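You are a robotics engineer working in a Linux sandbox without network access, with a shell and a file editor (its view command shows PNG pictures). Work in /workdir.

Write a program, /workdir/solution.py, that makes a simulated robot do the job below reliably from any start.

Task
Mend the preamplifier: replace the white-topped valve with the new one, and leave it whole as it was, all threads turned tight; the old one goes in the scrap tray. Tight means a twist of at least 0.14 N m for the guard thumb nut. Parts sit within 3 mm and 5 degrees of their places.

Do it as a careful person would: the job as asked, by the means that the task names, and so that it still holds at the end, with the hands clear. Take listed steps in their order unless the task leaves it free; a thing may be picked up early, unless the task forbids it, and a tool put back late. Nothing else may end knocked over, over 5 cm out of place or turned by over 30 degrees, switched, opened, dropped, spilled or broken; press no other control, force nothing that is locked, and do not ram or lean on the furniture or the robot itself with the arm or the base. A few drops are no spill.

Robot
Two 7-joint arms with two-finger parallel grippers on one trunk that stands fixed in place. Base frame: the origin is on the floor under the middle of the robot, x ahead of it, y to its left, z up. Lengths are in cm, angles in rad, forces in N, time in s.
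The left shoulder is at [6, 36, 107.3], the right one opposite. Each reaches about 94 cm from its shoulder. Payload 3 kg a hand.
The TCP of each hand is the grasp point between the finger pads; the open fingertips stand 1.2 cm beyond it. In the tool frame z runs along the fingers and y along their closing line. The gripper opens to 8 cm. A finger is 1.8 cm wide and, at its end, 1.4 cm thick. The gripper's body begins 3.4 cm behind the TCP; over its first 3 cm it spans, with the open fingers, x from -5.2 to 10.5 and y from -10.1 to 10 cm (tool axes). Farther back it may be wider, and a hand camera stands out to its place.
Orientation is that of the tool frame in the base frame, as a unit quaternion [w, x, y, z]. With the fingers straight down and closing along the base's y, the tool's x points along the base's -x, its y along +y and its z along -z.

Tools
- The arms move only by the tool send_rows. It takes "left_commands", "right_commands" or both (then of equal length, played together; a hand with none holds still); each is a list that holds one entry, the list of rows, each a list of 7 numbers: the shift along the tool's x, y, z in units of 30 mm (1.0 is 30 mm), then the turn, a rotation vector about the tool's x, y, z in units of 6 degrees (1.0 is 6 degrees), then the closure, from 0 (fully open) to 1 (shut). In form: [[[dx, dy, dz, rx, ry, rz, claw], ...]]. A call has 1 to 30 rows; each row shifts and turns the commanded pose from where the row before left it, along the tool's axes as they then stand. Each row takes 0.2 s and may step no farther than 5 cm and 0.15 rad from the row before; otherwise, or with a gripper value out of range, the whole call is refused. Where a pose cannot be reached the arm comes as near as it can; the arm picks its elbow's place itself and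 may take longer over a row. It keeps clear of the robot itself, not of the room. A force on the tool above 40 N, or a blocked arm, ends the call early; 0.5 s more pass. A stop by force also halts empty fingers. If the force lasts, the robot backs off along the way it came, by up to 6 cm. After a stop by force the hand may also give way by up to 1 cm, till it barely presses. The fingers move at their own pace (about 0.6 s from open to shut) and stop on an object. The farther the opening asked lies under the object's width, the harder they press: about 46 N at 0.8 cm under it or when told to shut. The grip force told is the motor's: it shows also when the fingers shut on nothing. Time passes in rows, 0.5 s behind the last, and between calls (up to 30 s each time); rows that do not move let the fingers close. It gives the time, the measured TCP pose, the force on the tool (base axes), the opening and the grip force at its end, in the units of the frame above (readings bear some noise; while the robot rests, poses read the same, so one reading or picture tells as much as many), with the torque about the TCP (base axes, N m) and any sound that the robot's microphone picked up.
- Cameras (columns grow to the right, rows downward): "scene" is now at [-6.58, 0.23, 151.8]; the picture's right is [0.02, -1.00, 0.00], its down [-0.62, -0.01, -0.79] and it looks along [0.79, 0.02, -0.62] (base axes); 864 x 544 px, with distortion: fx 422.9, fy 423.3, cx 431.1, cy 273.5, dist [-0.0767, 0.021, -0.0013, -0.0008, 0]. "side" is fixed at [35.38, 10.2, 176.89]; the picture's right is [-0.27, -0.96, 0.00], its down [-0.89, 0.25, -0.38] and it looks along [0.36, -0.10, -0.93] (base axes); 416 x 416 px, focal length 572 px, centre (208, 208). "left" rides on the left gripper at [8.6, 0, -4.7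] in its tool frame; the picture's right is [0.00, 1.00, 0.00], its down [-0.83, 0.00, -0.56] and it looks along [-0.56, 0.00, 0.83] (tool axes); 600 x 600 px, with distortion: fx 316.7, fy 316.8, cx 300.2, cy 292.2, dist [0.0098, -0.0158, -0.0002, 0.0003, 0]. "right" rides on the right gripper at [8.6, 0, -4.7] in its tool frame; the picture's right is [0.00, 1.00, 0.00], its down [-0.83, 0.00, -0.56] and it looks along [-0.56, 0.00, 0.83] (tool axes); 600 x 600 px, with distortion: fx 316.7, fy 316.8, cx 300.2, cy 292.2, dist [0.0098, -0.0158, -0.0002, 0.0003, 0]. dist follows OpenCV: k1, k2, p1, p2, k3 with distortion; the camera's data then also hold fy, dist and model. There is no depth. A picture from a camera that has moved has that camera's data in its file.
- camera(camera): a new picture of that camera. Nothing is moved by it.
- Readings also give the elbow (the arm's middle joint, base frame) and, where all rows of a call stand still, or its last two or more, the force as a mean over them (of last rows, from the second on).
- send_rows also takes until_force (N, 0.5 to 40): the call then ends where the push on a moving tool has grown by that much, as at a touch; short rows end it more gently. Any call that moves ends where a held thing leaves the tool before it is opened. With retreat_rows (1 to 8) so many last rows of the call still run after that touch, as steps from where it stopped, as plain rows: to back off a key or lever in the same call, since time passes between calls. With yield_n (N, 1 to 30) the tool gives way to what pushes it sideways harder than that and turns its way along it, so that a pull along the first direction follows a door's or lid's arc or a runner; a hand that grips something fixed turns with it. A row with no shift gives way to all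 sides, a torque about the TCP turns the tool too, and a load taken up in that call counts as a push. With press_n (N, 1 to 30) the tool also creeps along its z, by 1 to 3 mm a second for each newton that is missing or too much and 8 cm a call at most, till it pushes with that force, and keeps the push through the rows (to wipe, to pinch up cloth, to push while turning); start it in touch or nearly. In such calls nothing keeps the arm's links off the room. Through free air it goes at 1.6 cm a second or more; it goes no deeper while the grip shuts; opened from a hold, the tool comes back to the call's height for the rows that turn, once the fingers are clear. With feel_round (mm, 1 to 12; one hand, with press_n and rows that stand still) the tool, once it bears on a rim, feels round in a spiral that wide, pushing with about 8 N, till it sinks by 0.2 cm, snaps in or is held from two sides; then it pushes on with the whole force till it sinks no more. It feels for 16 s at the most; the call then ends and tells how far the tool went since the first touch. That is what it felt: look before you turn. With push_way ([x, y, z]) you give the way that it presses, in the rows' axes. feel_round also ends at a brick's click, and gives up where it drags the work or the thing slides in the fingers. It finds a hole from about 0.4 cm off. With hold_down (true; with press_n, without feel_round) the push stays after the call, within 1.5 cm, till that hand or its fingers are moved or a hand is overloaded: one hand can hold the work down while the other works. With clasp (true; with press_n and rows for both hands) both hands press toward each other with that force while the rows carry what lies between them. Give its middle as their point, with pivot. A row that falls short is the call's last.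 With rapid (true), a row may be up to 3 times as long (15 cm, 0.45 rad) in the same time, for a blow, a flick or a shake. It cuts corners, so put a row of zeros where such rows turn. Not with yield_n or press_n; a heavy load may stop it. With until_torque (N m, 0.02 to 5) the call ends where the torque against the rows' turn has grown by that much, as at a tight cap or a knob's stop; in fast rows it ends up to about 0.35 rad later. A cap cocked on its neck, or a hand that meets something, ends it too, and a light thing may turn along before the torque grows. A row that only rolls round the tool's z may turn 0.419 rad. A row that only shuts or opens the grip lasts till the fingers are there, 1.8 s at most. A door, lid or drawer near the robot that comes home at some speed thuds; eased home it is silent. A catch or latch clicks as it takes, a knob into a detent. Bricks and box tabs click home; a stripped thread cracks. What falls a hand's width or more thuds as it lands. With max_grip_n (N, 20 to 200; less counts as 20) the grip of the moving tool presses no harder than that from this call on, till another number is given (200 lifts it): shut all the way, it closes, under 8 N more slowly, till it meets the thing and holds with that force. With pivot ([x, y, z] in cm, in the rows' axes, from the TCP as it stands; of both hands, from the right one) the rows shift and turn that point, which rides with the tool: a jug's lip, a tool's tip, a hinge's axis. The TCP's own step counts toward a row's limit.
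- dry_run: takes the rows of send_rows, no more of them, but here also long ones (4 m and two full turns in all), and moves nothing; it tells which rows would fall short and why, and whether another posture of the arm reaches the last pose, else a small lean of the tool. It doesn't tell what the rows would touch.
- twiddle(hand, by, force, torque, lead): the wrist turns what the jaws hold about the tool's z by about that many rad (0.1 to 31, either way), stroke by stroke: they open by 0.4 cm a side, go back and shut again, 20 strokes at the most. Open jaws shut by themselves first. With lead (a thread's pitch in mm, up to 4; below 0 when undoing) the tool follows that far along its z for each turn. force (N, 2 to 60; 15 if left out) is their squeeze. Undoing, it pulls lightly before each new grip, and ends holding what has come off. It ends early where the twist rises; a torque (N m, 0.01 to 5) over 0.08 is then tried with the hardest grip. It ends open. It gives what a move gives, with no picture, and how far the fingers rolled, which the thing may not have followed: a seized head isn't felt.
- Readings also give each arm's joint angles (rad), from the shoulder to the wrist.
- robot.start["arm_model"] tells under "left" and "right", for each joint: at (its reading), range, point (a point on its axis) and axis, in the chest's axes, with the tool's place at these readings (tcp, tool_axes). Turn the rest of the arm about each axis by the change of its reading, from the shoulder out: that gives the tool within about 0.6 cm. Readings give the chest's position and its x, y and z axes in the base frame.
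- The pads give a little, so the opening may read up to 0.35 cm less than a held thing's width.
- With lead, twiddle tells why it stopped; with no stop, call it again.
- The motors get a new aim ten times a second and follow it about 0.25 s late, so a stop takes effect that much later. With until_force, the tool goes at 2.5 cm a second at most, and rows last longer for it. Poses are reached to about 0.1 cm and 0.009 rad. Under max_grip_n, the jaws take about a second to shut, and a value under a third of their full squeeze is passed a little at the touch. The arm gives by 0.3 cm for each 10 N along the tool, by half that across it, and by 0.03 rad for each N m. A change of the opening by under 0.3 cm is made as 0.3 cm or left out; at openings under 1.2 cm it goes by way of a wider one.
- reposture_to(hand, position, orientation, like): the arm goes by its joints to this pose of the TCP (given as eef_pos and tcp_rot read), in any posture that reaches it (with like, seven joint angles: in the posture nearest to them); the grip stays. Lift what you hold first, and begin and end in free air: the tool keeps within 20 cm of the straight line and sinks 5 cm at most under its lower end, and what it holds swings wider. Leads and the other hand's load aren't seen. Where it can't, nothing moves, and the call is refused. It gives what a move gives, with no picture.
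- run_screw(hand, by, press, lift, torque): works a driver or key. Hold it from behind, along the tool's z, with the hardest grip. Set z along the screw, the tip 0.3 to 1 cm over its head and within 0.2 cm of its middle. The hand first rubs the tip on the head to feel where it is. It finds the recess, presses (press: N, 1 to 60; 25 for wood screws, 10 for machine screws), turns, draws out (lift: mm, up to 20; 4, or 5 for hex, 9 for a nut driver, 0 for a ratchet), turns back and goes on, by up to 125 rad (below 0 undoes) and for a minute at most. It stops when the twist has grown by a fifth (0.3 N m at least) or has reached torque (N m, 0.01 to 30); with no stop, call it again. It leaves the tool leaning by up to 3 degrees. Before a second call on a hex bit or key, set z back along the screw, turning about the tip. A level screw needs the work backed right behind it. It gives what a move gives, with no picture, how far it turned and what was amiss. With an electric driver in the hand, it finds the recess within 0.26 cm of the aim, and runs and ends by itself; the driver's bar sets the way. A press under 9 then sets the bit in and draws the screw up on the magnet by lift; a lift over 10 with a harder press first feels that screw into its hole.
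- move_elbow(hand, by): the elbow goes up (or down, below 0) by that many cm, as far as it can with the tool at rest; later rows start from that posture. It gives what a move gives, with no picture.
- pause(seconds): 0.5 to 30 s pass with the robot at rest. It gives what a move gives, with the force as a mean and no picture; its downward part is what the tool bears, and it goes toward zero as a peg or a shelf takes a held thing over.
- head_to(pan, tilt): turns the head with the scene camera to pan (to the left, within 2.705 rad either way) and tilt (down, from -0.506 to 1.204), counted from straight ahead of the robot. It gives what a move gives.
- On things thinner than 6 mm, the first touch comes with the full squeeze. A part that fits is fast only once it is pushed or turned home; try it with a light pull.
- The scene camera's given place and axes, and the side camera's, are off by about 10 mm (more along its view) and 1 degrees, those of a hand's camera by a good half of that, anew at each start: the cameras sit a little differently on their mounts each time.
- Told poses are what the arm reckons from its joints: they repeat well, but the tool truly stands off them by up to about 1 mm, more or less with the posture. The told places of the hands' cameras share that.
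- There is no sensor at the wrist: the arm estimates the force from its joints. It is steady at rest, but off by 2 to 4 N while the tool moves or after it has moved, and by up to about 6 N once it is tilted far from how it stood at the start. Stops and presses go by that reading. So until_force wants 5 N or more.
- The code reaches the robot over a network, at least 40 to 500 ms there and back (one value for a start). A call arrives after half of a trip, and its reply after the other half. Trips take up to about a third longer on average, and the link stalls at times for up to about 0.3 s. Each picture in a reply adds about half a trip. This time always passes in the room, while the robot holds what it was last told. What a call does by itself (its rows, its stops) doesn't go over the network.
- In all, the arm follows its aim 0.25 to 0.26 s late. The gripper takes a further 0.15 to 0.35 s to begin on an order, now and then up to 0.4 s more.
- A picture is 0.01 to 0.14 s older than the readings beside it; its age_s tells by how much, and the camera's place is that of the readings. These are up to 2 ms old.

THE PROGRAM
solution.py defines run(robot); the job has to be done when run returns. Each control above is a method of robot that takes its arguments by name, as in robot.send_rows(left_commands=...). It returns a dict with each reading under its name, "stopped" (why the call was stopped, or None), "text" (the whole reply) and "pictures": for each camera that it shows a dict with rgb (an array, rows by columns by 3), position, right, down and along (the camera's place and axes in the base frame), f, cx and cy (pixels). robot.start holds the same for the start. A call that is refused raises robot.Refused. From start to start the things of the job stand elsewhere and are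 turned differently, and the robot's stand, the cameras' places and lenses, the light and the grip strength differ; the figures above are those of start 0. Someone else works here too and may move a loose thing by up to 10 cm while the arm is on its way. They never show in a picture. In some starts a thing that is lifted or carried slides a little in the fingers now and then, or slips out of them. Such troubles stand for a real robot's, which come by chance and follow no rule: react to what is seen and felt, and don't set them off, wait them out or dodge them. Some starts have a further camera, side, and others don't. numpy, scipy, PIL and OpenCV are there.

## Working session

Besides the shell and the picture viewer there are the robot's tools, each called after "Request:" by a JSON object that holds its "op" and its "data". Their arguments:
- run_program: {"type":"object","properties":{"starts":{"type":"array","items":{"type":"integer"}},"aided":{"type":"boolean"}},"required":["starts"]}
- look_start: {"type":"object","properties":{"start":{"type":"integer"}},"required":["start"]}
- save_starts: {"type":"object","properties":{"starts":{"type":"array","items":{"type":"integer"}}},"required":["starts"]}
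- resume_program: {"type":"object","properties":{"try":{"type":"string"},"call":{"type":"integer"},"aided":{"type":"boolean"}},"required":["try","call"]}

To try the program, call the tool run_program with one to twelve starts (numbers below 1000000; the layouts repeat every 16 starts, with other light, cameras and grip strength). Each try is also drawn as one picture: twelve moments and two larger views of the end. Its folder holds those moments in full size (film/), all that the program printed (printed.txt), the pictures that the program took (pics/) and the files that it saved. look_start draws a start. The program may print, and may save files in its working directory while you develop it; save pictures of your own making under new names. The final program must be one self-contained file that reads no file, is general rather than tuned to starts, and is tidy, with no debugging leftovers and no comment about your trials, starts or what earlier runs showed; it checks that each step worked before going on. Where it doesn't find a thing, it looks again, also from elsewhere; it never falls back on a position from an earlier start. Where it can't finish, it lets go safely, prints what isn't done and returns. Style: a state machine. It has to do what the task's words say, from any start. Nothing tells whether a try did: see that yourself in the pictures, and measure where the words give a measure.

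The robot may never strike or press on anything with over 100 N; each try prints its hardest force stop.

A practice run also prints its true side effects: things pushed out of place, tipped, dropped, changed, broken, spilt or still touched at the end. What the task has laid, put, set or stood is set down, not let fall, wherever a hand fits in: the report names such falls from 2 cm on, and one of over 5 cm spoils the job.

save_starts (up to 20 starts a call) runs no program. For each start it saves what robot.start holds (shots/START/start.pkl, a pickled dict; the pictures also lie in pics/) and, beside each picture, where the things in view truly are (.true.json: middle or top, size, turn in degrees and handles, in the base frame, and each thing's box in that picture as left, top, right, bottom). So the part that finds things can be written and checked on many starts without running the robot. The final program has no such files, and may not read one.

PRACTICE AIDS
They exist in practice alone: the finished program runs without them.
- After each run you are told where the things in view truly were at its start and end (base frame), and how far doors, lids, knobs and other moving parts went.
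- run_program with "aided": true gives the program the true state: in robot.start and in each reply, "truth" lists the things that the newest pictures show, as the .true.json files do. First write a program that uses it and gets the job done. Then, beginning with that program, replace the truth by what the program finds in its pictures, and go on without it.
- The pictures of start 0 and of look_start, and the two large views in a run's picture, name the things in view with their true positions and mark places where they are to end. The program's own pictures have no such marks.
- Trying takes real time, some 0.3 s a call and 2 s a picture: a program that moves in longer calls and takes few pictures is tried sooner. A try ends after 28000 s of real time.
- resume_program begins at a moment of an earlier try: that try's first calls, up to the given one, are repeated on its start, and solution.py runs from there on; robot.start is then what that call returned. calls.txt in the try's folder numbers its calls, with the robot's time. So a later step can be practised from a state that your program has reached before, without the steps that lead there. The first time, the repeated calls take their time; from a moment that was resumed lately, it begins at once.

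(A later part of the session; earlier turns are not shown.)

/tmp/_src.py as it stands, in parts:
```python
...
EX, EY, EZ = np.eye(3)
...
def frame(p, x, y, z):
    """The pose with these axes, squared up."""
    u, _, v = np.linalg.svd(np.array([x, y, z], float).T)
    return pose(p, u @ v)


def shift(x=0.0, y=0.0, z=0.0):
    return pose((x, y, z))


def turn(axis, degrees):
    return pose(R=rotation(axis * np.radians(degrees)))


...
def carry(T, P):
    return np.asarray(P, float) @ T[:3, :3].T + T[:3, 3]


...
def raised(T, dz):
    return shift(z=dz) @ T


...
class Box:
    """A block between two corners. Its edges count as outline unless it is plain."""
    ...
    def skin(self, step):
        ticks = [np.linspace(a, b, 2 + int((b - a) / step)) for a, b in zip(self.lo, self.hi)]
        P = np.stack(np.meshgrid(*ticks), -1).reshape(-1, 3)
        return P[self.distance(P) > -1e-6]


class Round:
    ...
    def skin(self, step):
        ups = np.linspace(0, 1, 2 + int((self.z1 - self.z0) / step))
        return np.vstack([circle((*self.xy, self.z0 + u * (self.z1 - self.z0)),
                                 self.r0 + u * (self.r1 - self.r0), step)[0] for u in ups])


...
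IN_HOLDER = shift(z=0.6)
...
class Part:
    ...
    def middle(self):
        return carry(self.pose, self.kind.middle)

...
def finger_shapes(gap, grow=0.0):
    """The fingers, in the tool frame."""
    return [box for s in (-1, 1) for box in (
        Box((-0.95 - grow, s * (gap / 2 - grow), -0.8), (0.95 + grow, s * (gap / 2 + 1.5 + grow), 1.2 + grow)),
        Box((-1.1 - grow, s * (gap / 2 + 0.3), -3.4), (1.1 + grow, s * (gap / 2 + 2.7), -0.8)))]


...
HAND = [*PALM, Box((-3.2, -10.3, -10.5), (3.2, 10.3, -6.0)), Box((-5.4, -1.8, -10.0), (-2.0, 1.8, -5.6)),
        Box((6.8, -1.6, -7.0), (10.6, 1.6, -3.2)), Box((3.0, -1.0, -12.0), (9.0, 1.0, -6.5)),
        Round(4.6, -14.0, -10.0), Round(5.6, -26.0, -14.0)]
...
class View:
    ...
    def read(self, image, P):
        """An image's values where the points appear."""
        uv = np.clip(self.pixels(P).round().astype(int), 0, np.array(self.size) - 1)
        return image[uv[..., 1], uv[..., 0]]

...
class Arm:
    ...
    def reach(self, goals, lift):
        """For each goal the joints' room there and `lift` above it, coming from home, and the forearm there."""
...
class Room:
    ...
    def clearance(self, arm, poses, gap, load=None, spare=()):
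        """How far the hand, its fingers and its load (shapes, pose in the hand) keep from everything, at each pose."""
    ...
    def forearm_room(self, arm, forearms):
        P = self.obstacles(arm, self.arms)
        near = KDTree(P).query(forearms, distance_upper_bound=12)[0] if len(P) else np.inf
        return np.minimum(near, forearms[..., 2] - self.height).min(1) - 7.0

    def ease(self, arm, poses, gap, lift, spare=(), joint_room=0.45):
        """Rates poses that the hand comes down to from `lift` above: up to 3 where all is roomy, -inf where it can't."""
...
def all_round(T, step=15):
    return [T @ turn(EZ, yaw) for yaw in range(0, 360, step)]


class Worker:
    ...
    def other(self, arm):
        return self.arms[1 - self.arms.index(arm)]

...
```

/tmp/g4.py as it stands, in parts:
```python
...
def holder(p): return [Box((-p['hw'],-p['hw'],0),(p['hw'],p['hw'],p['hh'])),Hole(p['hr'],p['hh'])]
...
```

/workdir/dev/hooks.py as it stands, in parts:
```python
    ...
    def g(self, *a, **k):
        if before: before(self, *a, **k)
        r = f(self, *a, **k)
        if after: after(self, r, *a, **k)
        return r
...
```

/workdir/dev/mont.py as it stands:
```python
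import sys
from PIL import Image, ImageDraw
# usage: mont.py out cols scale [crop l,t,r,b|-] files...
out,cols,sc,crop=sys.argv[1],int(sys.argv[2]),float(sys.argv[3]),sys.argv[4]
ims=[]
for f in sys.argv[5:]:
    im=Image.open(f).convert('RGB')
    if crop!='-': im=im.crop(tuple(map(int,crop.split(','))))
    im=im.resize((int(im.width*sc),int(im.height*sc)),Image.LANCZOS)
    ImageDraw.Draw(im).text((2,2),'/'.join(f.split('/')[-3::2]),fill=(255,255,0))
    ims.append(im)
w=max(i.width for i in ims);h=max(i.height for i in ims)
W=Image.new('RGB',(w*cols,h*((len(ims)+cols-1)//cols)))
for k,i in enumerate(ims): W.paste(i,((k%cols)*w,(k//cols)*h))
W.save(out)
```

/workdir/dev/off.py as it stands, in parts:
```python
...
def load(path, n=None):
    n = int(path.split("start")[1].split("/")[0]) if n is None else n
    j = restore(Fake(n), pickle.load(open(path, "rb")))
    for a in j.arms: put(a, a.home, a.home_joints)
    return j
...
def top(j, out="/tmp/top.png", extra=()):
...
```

View /tmp/top.png

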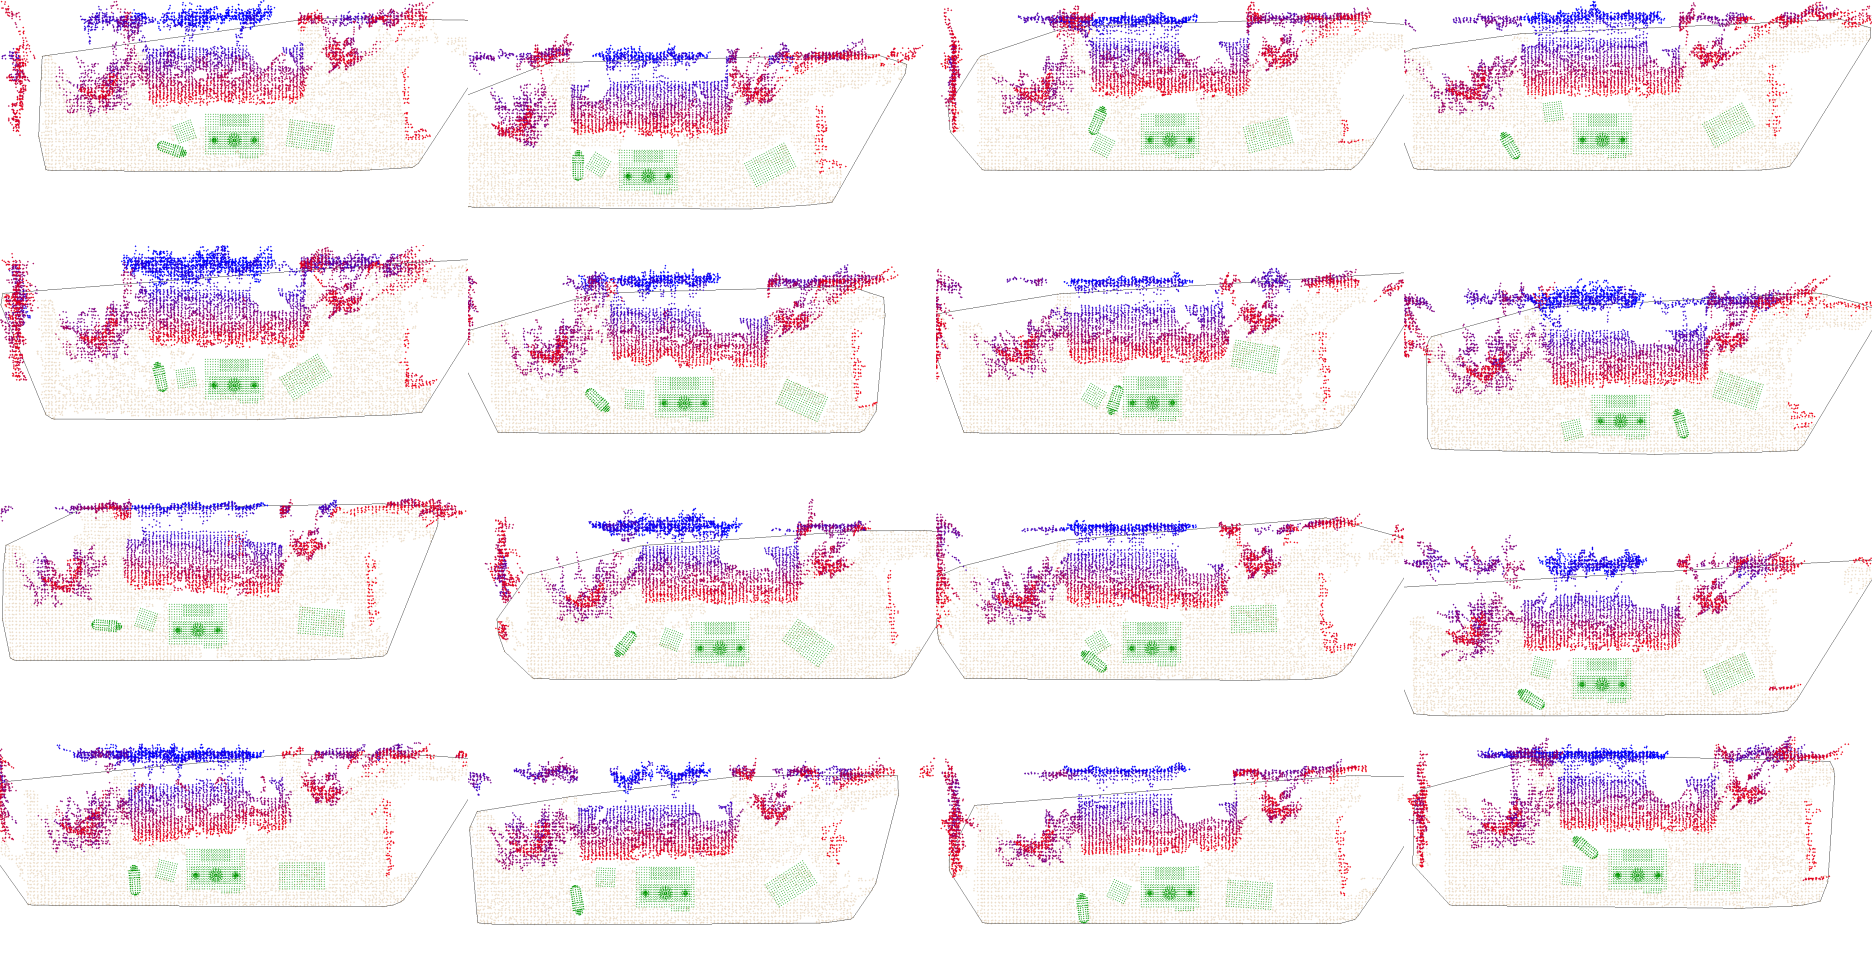

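```bash
cd /workdir; cat > /tmp/a.py <<'EOF'
exec(open("/workdir/dev/off.py").read())
import time
def G(z, pitch, flip, roll=0, up=0.0):
    # pitch>0: hand leans to the pin side; flip 0: camera on the dome side
    return frame((-up, 0, z), EZ, -EY, EX) @ turn(EX, roll) @ turn(EY, pitch) @ turn(EZ, flip)
fam = [(z, p, f, r) for z in (2.4, 4.4, 5.3, 6.2) for p in (-48, -36, -24, -12, 0, 12, 24, 36, 48) for f in (0, 180) for r in (0,)]
for n in range(16):
    j = load(f"/workdir/dev/st/{n}.pkl", n); L, R = j.arms; out = f"{n}: "
    seats = all_round(j.holder.pose @ IN_HOLDER)
    for arm in j.arms:
        spare = [j.new, j.other(arm)]
        r = j.room.ease(arm, [j.new.pose @ G(*g, up=0.3) for g in fam], 4.0, 4, spare)
        ok = [g for g, x in zip(fam, r) if x > -9]
        direct = [(g, j.room.ease(arm, [s @ G(*g, up=0.3) for s in seats], 4.0, 4, spare).max()) for g in ok if g[0] > 5]
        direct = [(g[:3], round(float(min(x, r[fam.index(g)])), 1)) for g, x in direct if x > -9]
        out += f" {arm.name[0]} any={len(ok)} best={r.max():.1f}{fam[r.argmax()][:3]} base={[g[1] for g in ok if g[0] == 2.4 and g[2] == 0 and arm is R]} direct={sorted(direct, key=lambda t: -t[1])[:2]}{len(direct)}"
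    print(out)
EOF
python /tmp/a.py
```

```text
0:  l any=16 best=2.8(5.3, 0, 0) base=[] direct=[((5.3, -12, 0), 2.5), ((6.2, -12, 0), 2.3)]3 r any=0 best=-inf(2.4, -48, 0) base=[] direct=[]0
1:  l any=0 best=-inf(2.4, -48, 0) base=[] direct=[]0 r any=0 best=-inf(2.4, -48, 0) base=[] direct=[]0
2:  l any=0 best=-inf(2.4, -48, 0) base=[] direct=[]0 r any=0 best=-inf(2.4, -48, 0) base=[] direct=[]0
3:  l any=15 best=2.8(2.4, 0, 0) base=[] direct=[((5.3, -12, 0), 2.6), ((6.2, -12, 0), 2.5)]3 r any=0 best=-inf(2.4, -48, 0) base=[] direct=[]0
4:  l any=14 best=2.8(2.4, 0, 0) base=[] direct=[((5.3, -12, 0), 2.2), ((6.2, 0, 0), 2.2)]3 r any=0 best=-inf(2.4, -48, 0) base=[] direct=[]0
5:  l any=24 best=2.8(2.4, 0, 180) base=[] direct=[]0 r any=0 best=-inf(2.4, -48, 0) base=[] direct=[]0
6:  l any=0 best=-inf(2.4, -48, 0) base=[] direct=[]0 r any=0 best=-inf(2.4, -48, 0) base=[] direct=[]0
7:  l any=3 best=1.9(6.2, -12, 0) base=[] direct=[((6.2, -12, 0), 1.9), ((5.3, -12, 0), 1.8)]3 r any=12 best=2.1(6.2, -24, 180) base=[] direct=[((6.2, -12, 0), 1.9), ((5.3, -12, 0), 1.8)]3
8:  l any=22 best=2.8(2.4, 0, 0) base=[] direct=[]0 r any=0 best=-inf(2.4, -48, 0) base=[] direct=[]0
9:  l any=11 best=2.7(2.4, 36, 0) base=[] direct=[]0 r any=0 best=-inf(2.4, -48, 0) base=[] direct=[]0
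10:  l any=7 best=1.9(5.3, 24, 0) base=[] direct=[]0 r any=0 best=-inf(2.4, -48, 0) base=[] direct=[]0
11:  l any=40 best=2.8(2.4, 0, 0) base=[] direct=[((6.2, 0, 0), 2.2), ((5.3, -12, 0), 1.9)]3 r any=0 best=-inf(2.4, -48, 0) base=[] direct=[]0
12:  l any=17 best=2.8(2.4, 0, 0) base=[] direct=[((5.3, -12, 0), 2.6), ((6.2, -12, 0), 2.5)]3 r any=0 best=-inf(2.4, -48, 0) base=[] direct=[]0
13:  l any=17 best=2.8(2.4, 0, 180) base=[] direct=[]0 r any=0 best=-inf(2.4, -48, 0) base=[] direct=[]0
14:  l any=19 best=2.8(2.4, 0, 0) base=[] direct=[((5.3, -12, 0), 2.6), ((6.2, -12, 0), 2.5)]3 r any=1 best=1.3(6.2, -48, 180) base=[] direct=[]0
15:  l any=0 best=-inf(2.4, -48, 0) base=[] direct=[]0 r any=0 best=-inf(2.4, -48, 0) base=[] direct=[]0
```

```bash
cd /workdir; cat > /tmp/a.py <<'EOF'
exec(open("/workdir/dev/off.py").read())
def G(z, pitch, flip, roll=0, up=0.0):
    return frame((-up, 0, z), EZ, -EY, EX) @ turn(EX, roll) @ turn(EY, pitch) @ turn(EZ, flip)
fam = [(z, p, f, r) for z in (2.0, 2.7, 4.4, 5.3, 6.2, 6.9) for p in (-48, -36, -24, -12, 0, 12, 24, 36, 48) for f in (0, 180) for r in (0, -12, 12)]
ims = []
for n in (1, 2, 6, 15, 10):
    j = load(f"/workdir/dev/st/{n}.pkl", n); arm, R = j.arms; spare = [j.new, R]
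    poses = np.array([j.new.pose @ G(*g, up=0.3 + abs(g[3]) * .035) for g in fam])
    hand, fingers = j.room.clearance(arm, poses, 3.5, spare=spare)
    up = j.room.clearance(arm, raised(poses, 2), 3.5, spare=spare)[0]
    back = j.room.clearance(arm, poses @ shift(z=-3), 3.5, spare=spare)[0]
    room, fore = arm.reach(poses, 2); fr = j.room.forearm_room(arm, fore)
    m = np.minimum.reduce([hand - .3, fingers, room - .1, fr])
    print(n)
    for k in np.argsort(-m)[:6]: print("  ", fam[k], np.array([hand[k], fingers[k], up[k], back[k], room[k], fr[k]]))
    T = poses[m.argmax()]
    top(j, extra=[carry(T, skin(HAND[:5], .7)), carry(T, skin(finger_shapes(3.5)[::2], .2))]); im = cv2.imread("/tmp/top.png"); u, v = int(750 - j.new.middle[1] * 10), int(900 - (j.new.middle[0] - 35) * 10)
    ims.append(cv2.resize(im[v - 160:v + 160, u - 160:u + 160], None, fx=1.2, fy=1.2))
cv2.imwrite("/tmp/top.png", np.hstack(ims))
EOF
python /tmp/a.py
```

```text
1
   (6.9, 0, 0, 0) [ 1.54  0.49  2.39  2.39  0.99 15.06]
   (6.9, 12, 0, 0) [ 1.34  0.36  2.39  2.39  1.12 16.61]
   (6.9, -12, 0, 0) [ 1.43  0.33  2.41  2.42  0.77 12.64]
   (6.9, 0, 0, 12) [ 3.25  0.26  5.25  6.    1.02 15.86]
   (6.2, 12, 0, 12) [ 2.92  0.18  3.05  2.35  1.1  17.11]
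   (6.9, 12, 0, 12) [ 2.89  0.17  3.75  3.02  1.11 17.09]
2
   (4.4, 0, 0, -12) [ 1.    0.37  0.31  0.56  0.75 15.  ]
   (5.3, 0, 0, -12) [ 1.    0.33  0.31  0.72  0.81 14.97]
   (2.7, 0, 0, -12) [ 0.61  0.44  0.31  0.56  0.63 15.05]
   (2.0, -12, 0, -12) [ 0.65  0.31  0.31  0.64  0.8  12.67]
   (2.7, -12, 0, -12) [ 0.83  0.28  0.31  0.72  0.82 12.65]
   (4.4, 12, 0, -12) [ 0.8   0.27  0.31  0.71  0.4  16.49]
6
   (2.0, 36, 0, -12) [ 1.43 -0.56  1.42  2.65  0.06 12.1 ]
   (2.0, 48, 0, -12) [ 0.75 -0.56  2.71  2.81  0.38 15.52]
   (2.0, 24, 180, -12) [ 0.69 -0.58 -0.03  0.69  0.78 12.64]
   (2.7, 24, 180, -12) [ 0.05 -0.66 -0.67  0.05  0.78 12.54]
   (2.7, 48, 0, -12) [ 0.72 -0.76  2.14  2.78  0.41 15.42]
   (2.7, 36, 0, -12) [ 1.02 -0.76  0.85  1.99  0.02 11.82]
15
   (6.2, 0, 180, 12) [ 1.06  0.29  1.82  1.97  0.73 13.61]
   (6.9, 0, 180, 12) [ 1.28  0.26  1.23  1.45  0.75 13.57]
   (5.3, 0, 180, 12) [ 0.52  0.33  1.85  2.73  0.7  13.65]
   (4.4, -12, 180, 12) [ 0.72  0.21  1.76  1.41  0.76 12.63]
   (5.3, -12, 180, 12) [0.63 0.18 1.12 0.74 0.78 5.  ]
   (6.9, 12, 180, 12) [ 0.49  0.17  0.8   1.34  0.6  14.51]
10
   (6.2, 12, 0, 0) [ 0.82  0.42  0.25  0.58  1.13 16.05]
   (6.2, 12, 180, 0) [ 0.82  0.42  0.25  0.58  1.13 16.08]
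   (6.9, 12, 0, 0) [ 0.67  0.39 -0.06 -0.06  1.11 16.  ]
   (6.9, 12, 180, 0) [ 0.67  0.39 -0.06 -0.06  1.11 16.04]
   (5.3, 0, 180, 12) [ 0.61  0.33  0.36  0.61  0.88 13.77]
   (5.3, 0, 0, 12) [ 0.61  0.33  0.36  0.61  0.88 13.73]
```

View /tmp/top.png

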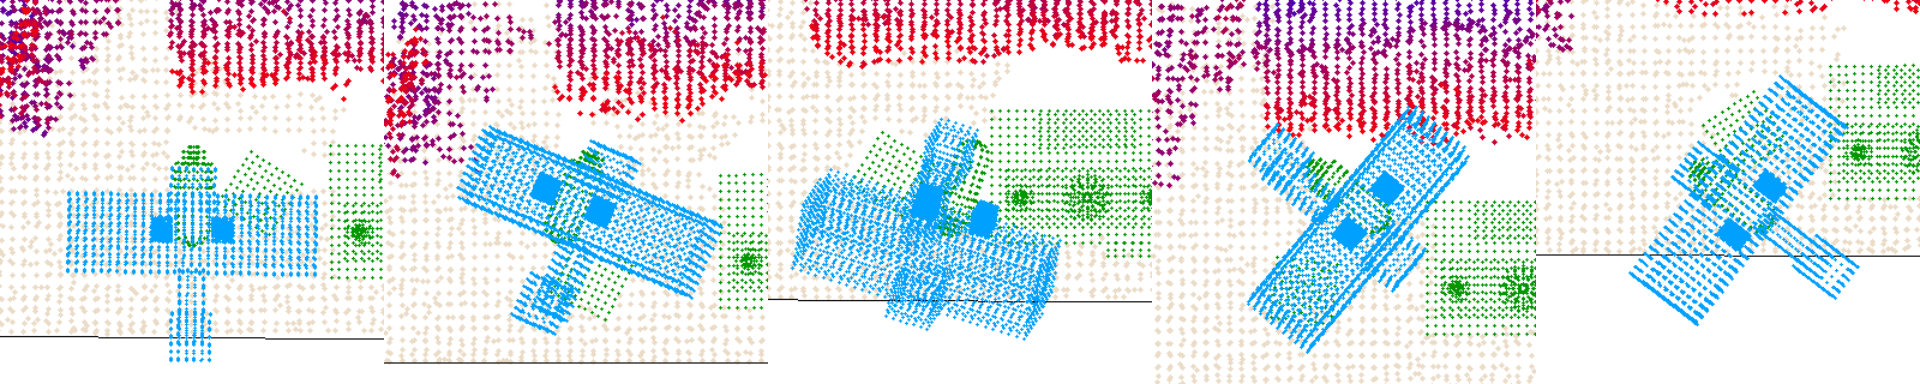

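```bash
cd /workdir; ls runs/015*/pics | wc -l; ls runs/015*/pics | tail -12 | tr '\n' ' '; ls runs/015*/film | tr '\n' ' '; cat > /tmp/a.py <<'EOF'
exec(open("/workdir/dev/off.py").read())
def finger_shapes(gap, grow=0.0):
    return [Box((-0.92, s * (gap / 2), z0), (0.92, s * (gap / 2 + t), z1)) for s in (-1, 1) for z0, z1, t in ((0.2, 1.2, 1.5), (-0.8, 0.2, 1.7), (-1.7, -0.8, 2.1), (-2.5, -1.7, 2.4), (-3.4, -2.5, 2.65))]
rng = np.random.default_rng(0)
j = load(f"/workdir/dev/st/6.pkl", 6); arm, R = j.arms; spare = [j.new, R]
def ev(X, f):
    poses = np.array([j.new.pose @ frame((0, 0, z), EZ, -EY, EX) @ turn(EX, r) @ turn(EY, p) @ turn(EZ, f + yw) @ shift(y=dy, z=-up) for z, p, r, yw, dy, up in X])
    hand, fingers = j.room.clearance(arm, poses, 3.7, spare=spare)
    return np.minimum(hand - .3, fingers), hand, fingers
lo, hi = np.array([1.6, -50, -30, -8, -.25, 0]), np.array([7, 60, 30, 8, .25, .9])
for f in (0, 180):
    X = rng.uniform(lo, hi, (2000, 6))
    for s in (.1, .05, .02, 0):
        m, h, fi = ev(X, f); k = np.argsort(-m)[:20]
        if s == 0: print(f, X[k[0]], h[k[0]], fi[k[0]])
        X = np.clip(np.repeat(X[k], 25, 0) + rng.normal(0, s, (500, 6)) * (hi - lo), lo, hi)
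EOF
python /tmp/a.py; ls runs/01[678]_start22/pics | tr '\n' ' '
```

```text
70
059_scene.json 059_scene.png 063_right.json 063_right.png 064_left.json 064_left.png 068_right.json 068_right.png 071_right.json 071_right.png 074_right.json 074_right.png 00_0s.png 01_6s.png 02_18s.png 03_22s.png 04_29s.png 05_35s.png 06_49s.png 07_54s.png 08_61s.png 09_66s.png 10_81s.png 11_85s.png 0 [ 1.6  51.42 -7.67  7.57 -0.19  0.9 ] 1.7154728624646651 0.15171160697937003
180 [  1.6   23.14 -12.92   4.59  -0.03   0.9 ] 1.2601088793524298 0.043021631240844904
000_left.json 000_left.png 000_right.json 000_right.png 000_scene.json 000_scene.png 000_side.json 000_side.png 004_left.json 004_left.png 008_left.json 008_left.png 011_left.json 011_left.png 015_left.json 015_left.png 018_left.json 018_left.png 022_left.json 022_left.png 025_left.json 025_left.png 029_left.json 029_left.png 032_left.json 032_left.png 037_right.json 037_right.png 041_right.json 041_right.png 044_right.json 044_right.png 048_right.json 048_right.png 051_right.json 051_right.png 055_right.json 055_right.png 
```

```bash
cd /workdir; d=$(ls -d runs/01[678]_start22); python dev/mont.py /tmp/m.png 3 1 - $d/pics/011_left.png $d/pics/022_left.png runs/015*/pics/064_left.png
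```

```text
(no output)
```

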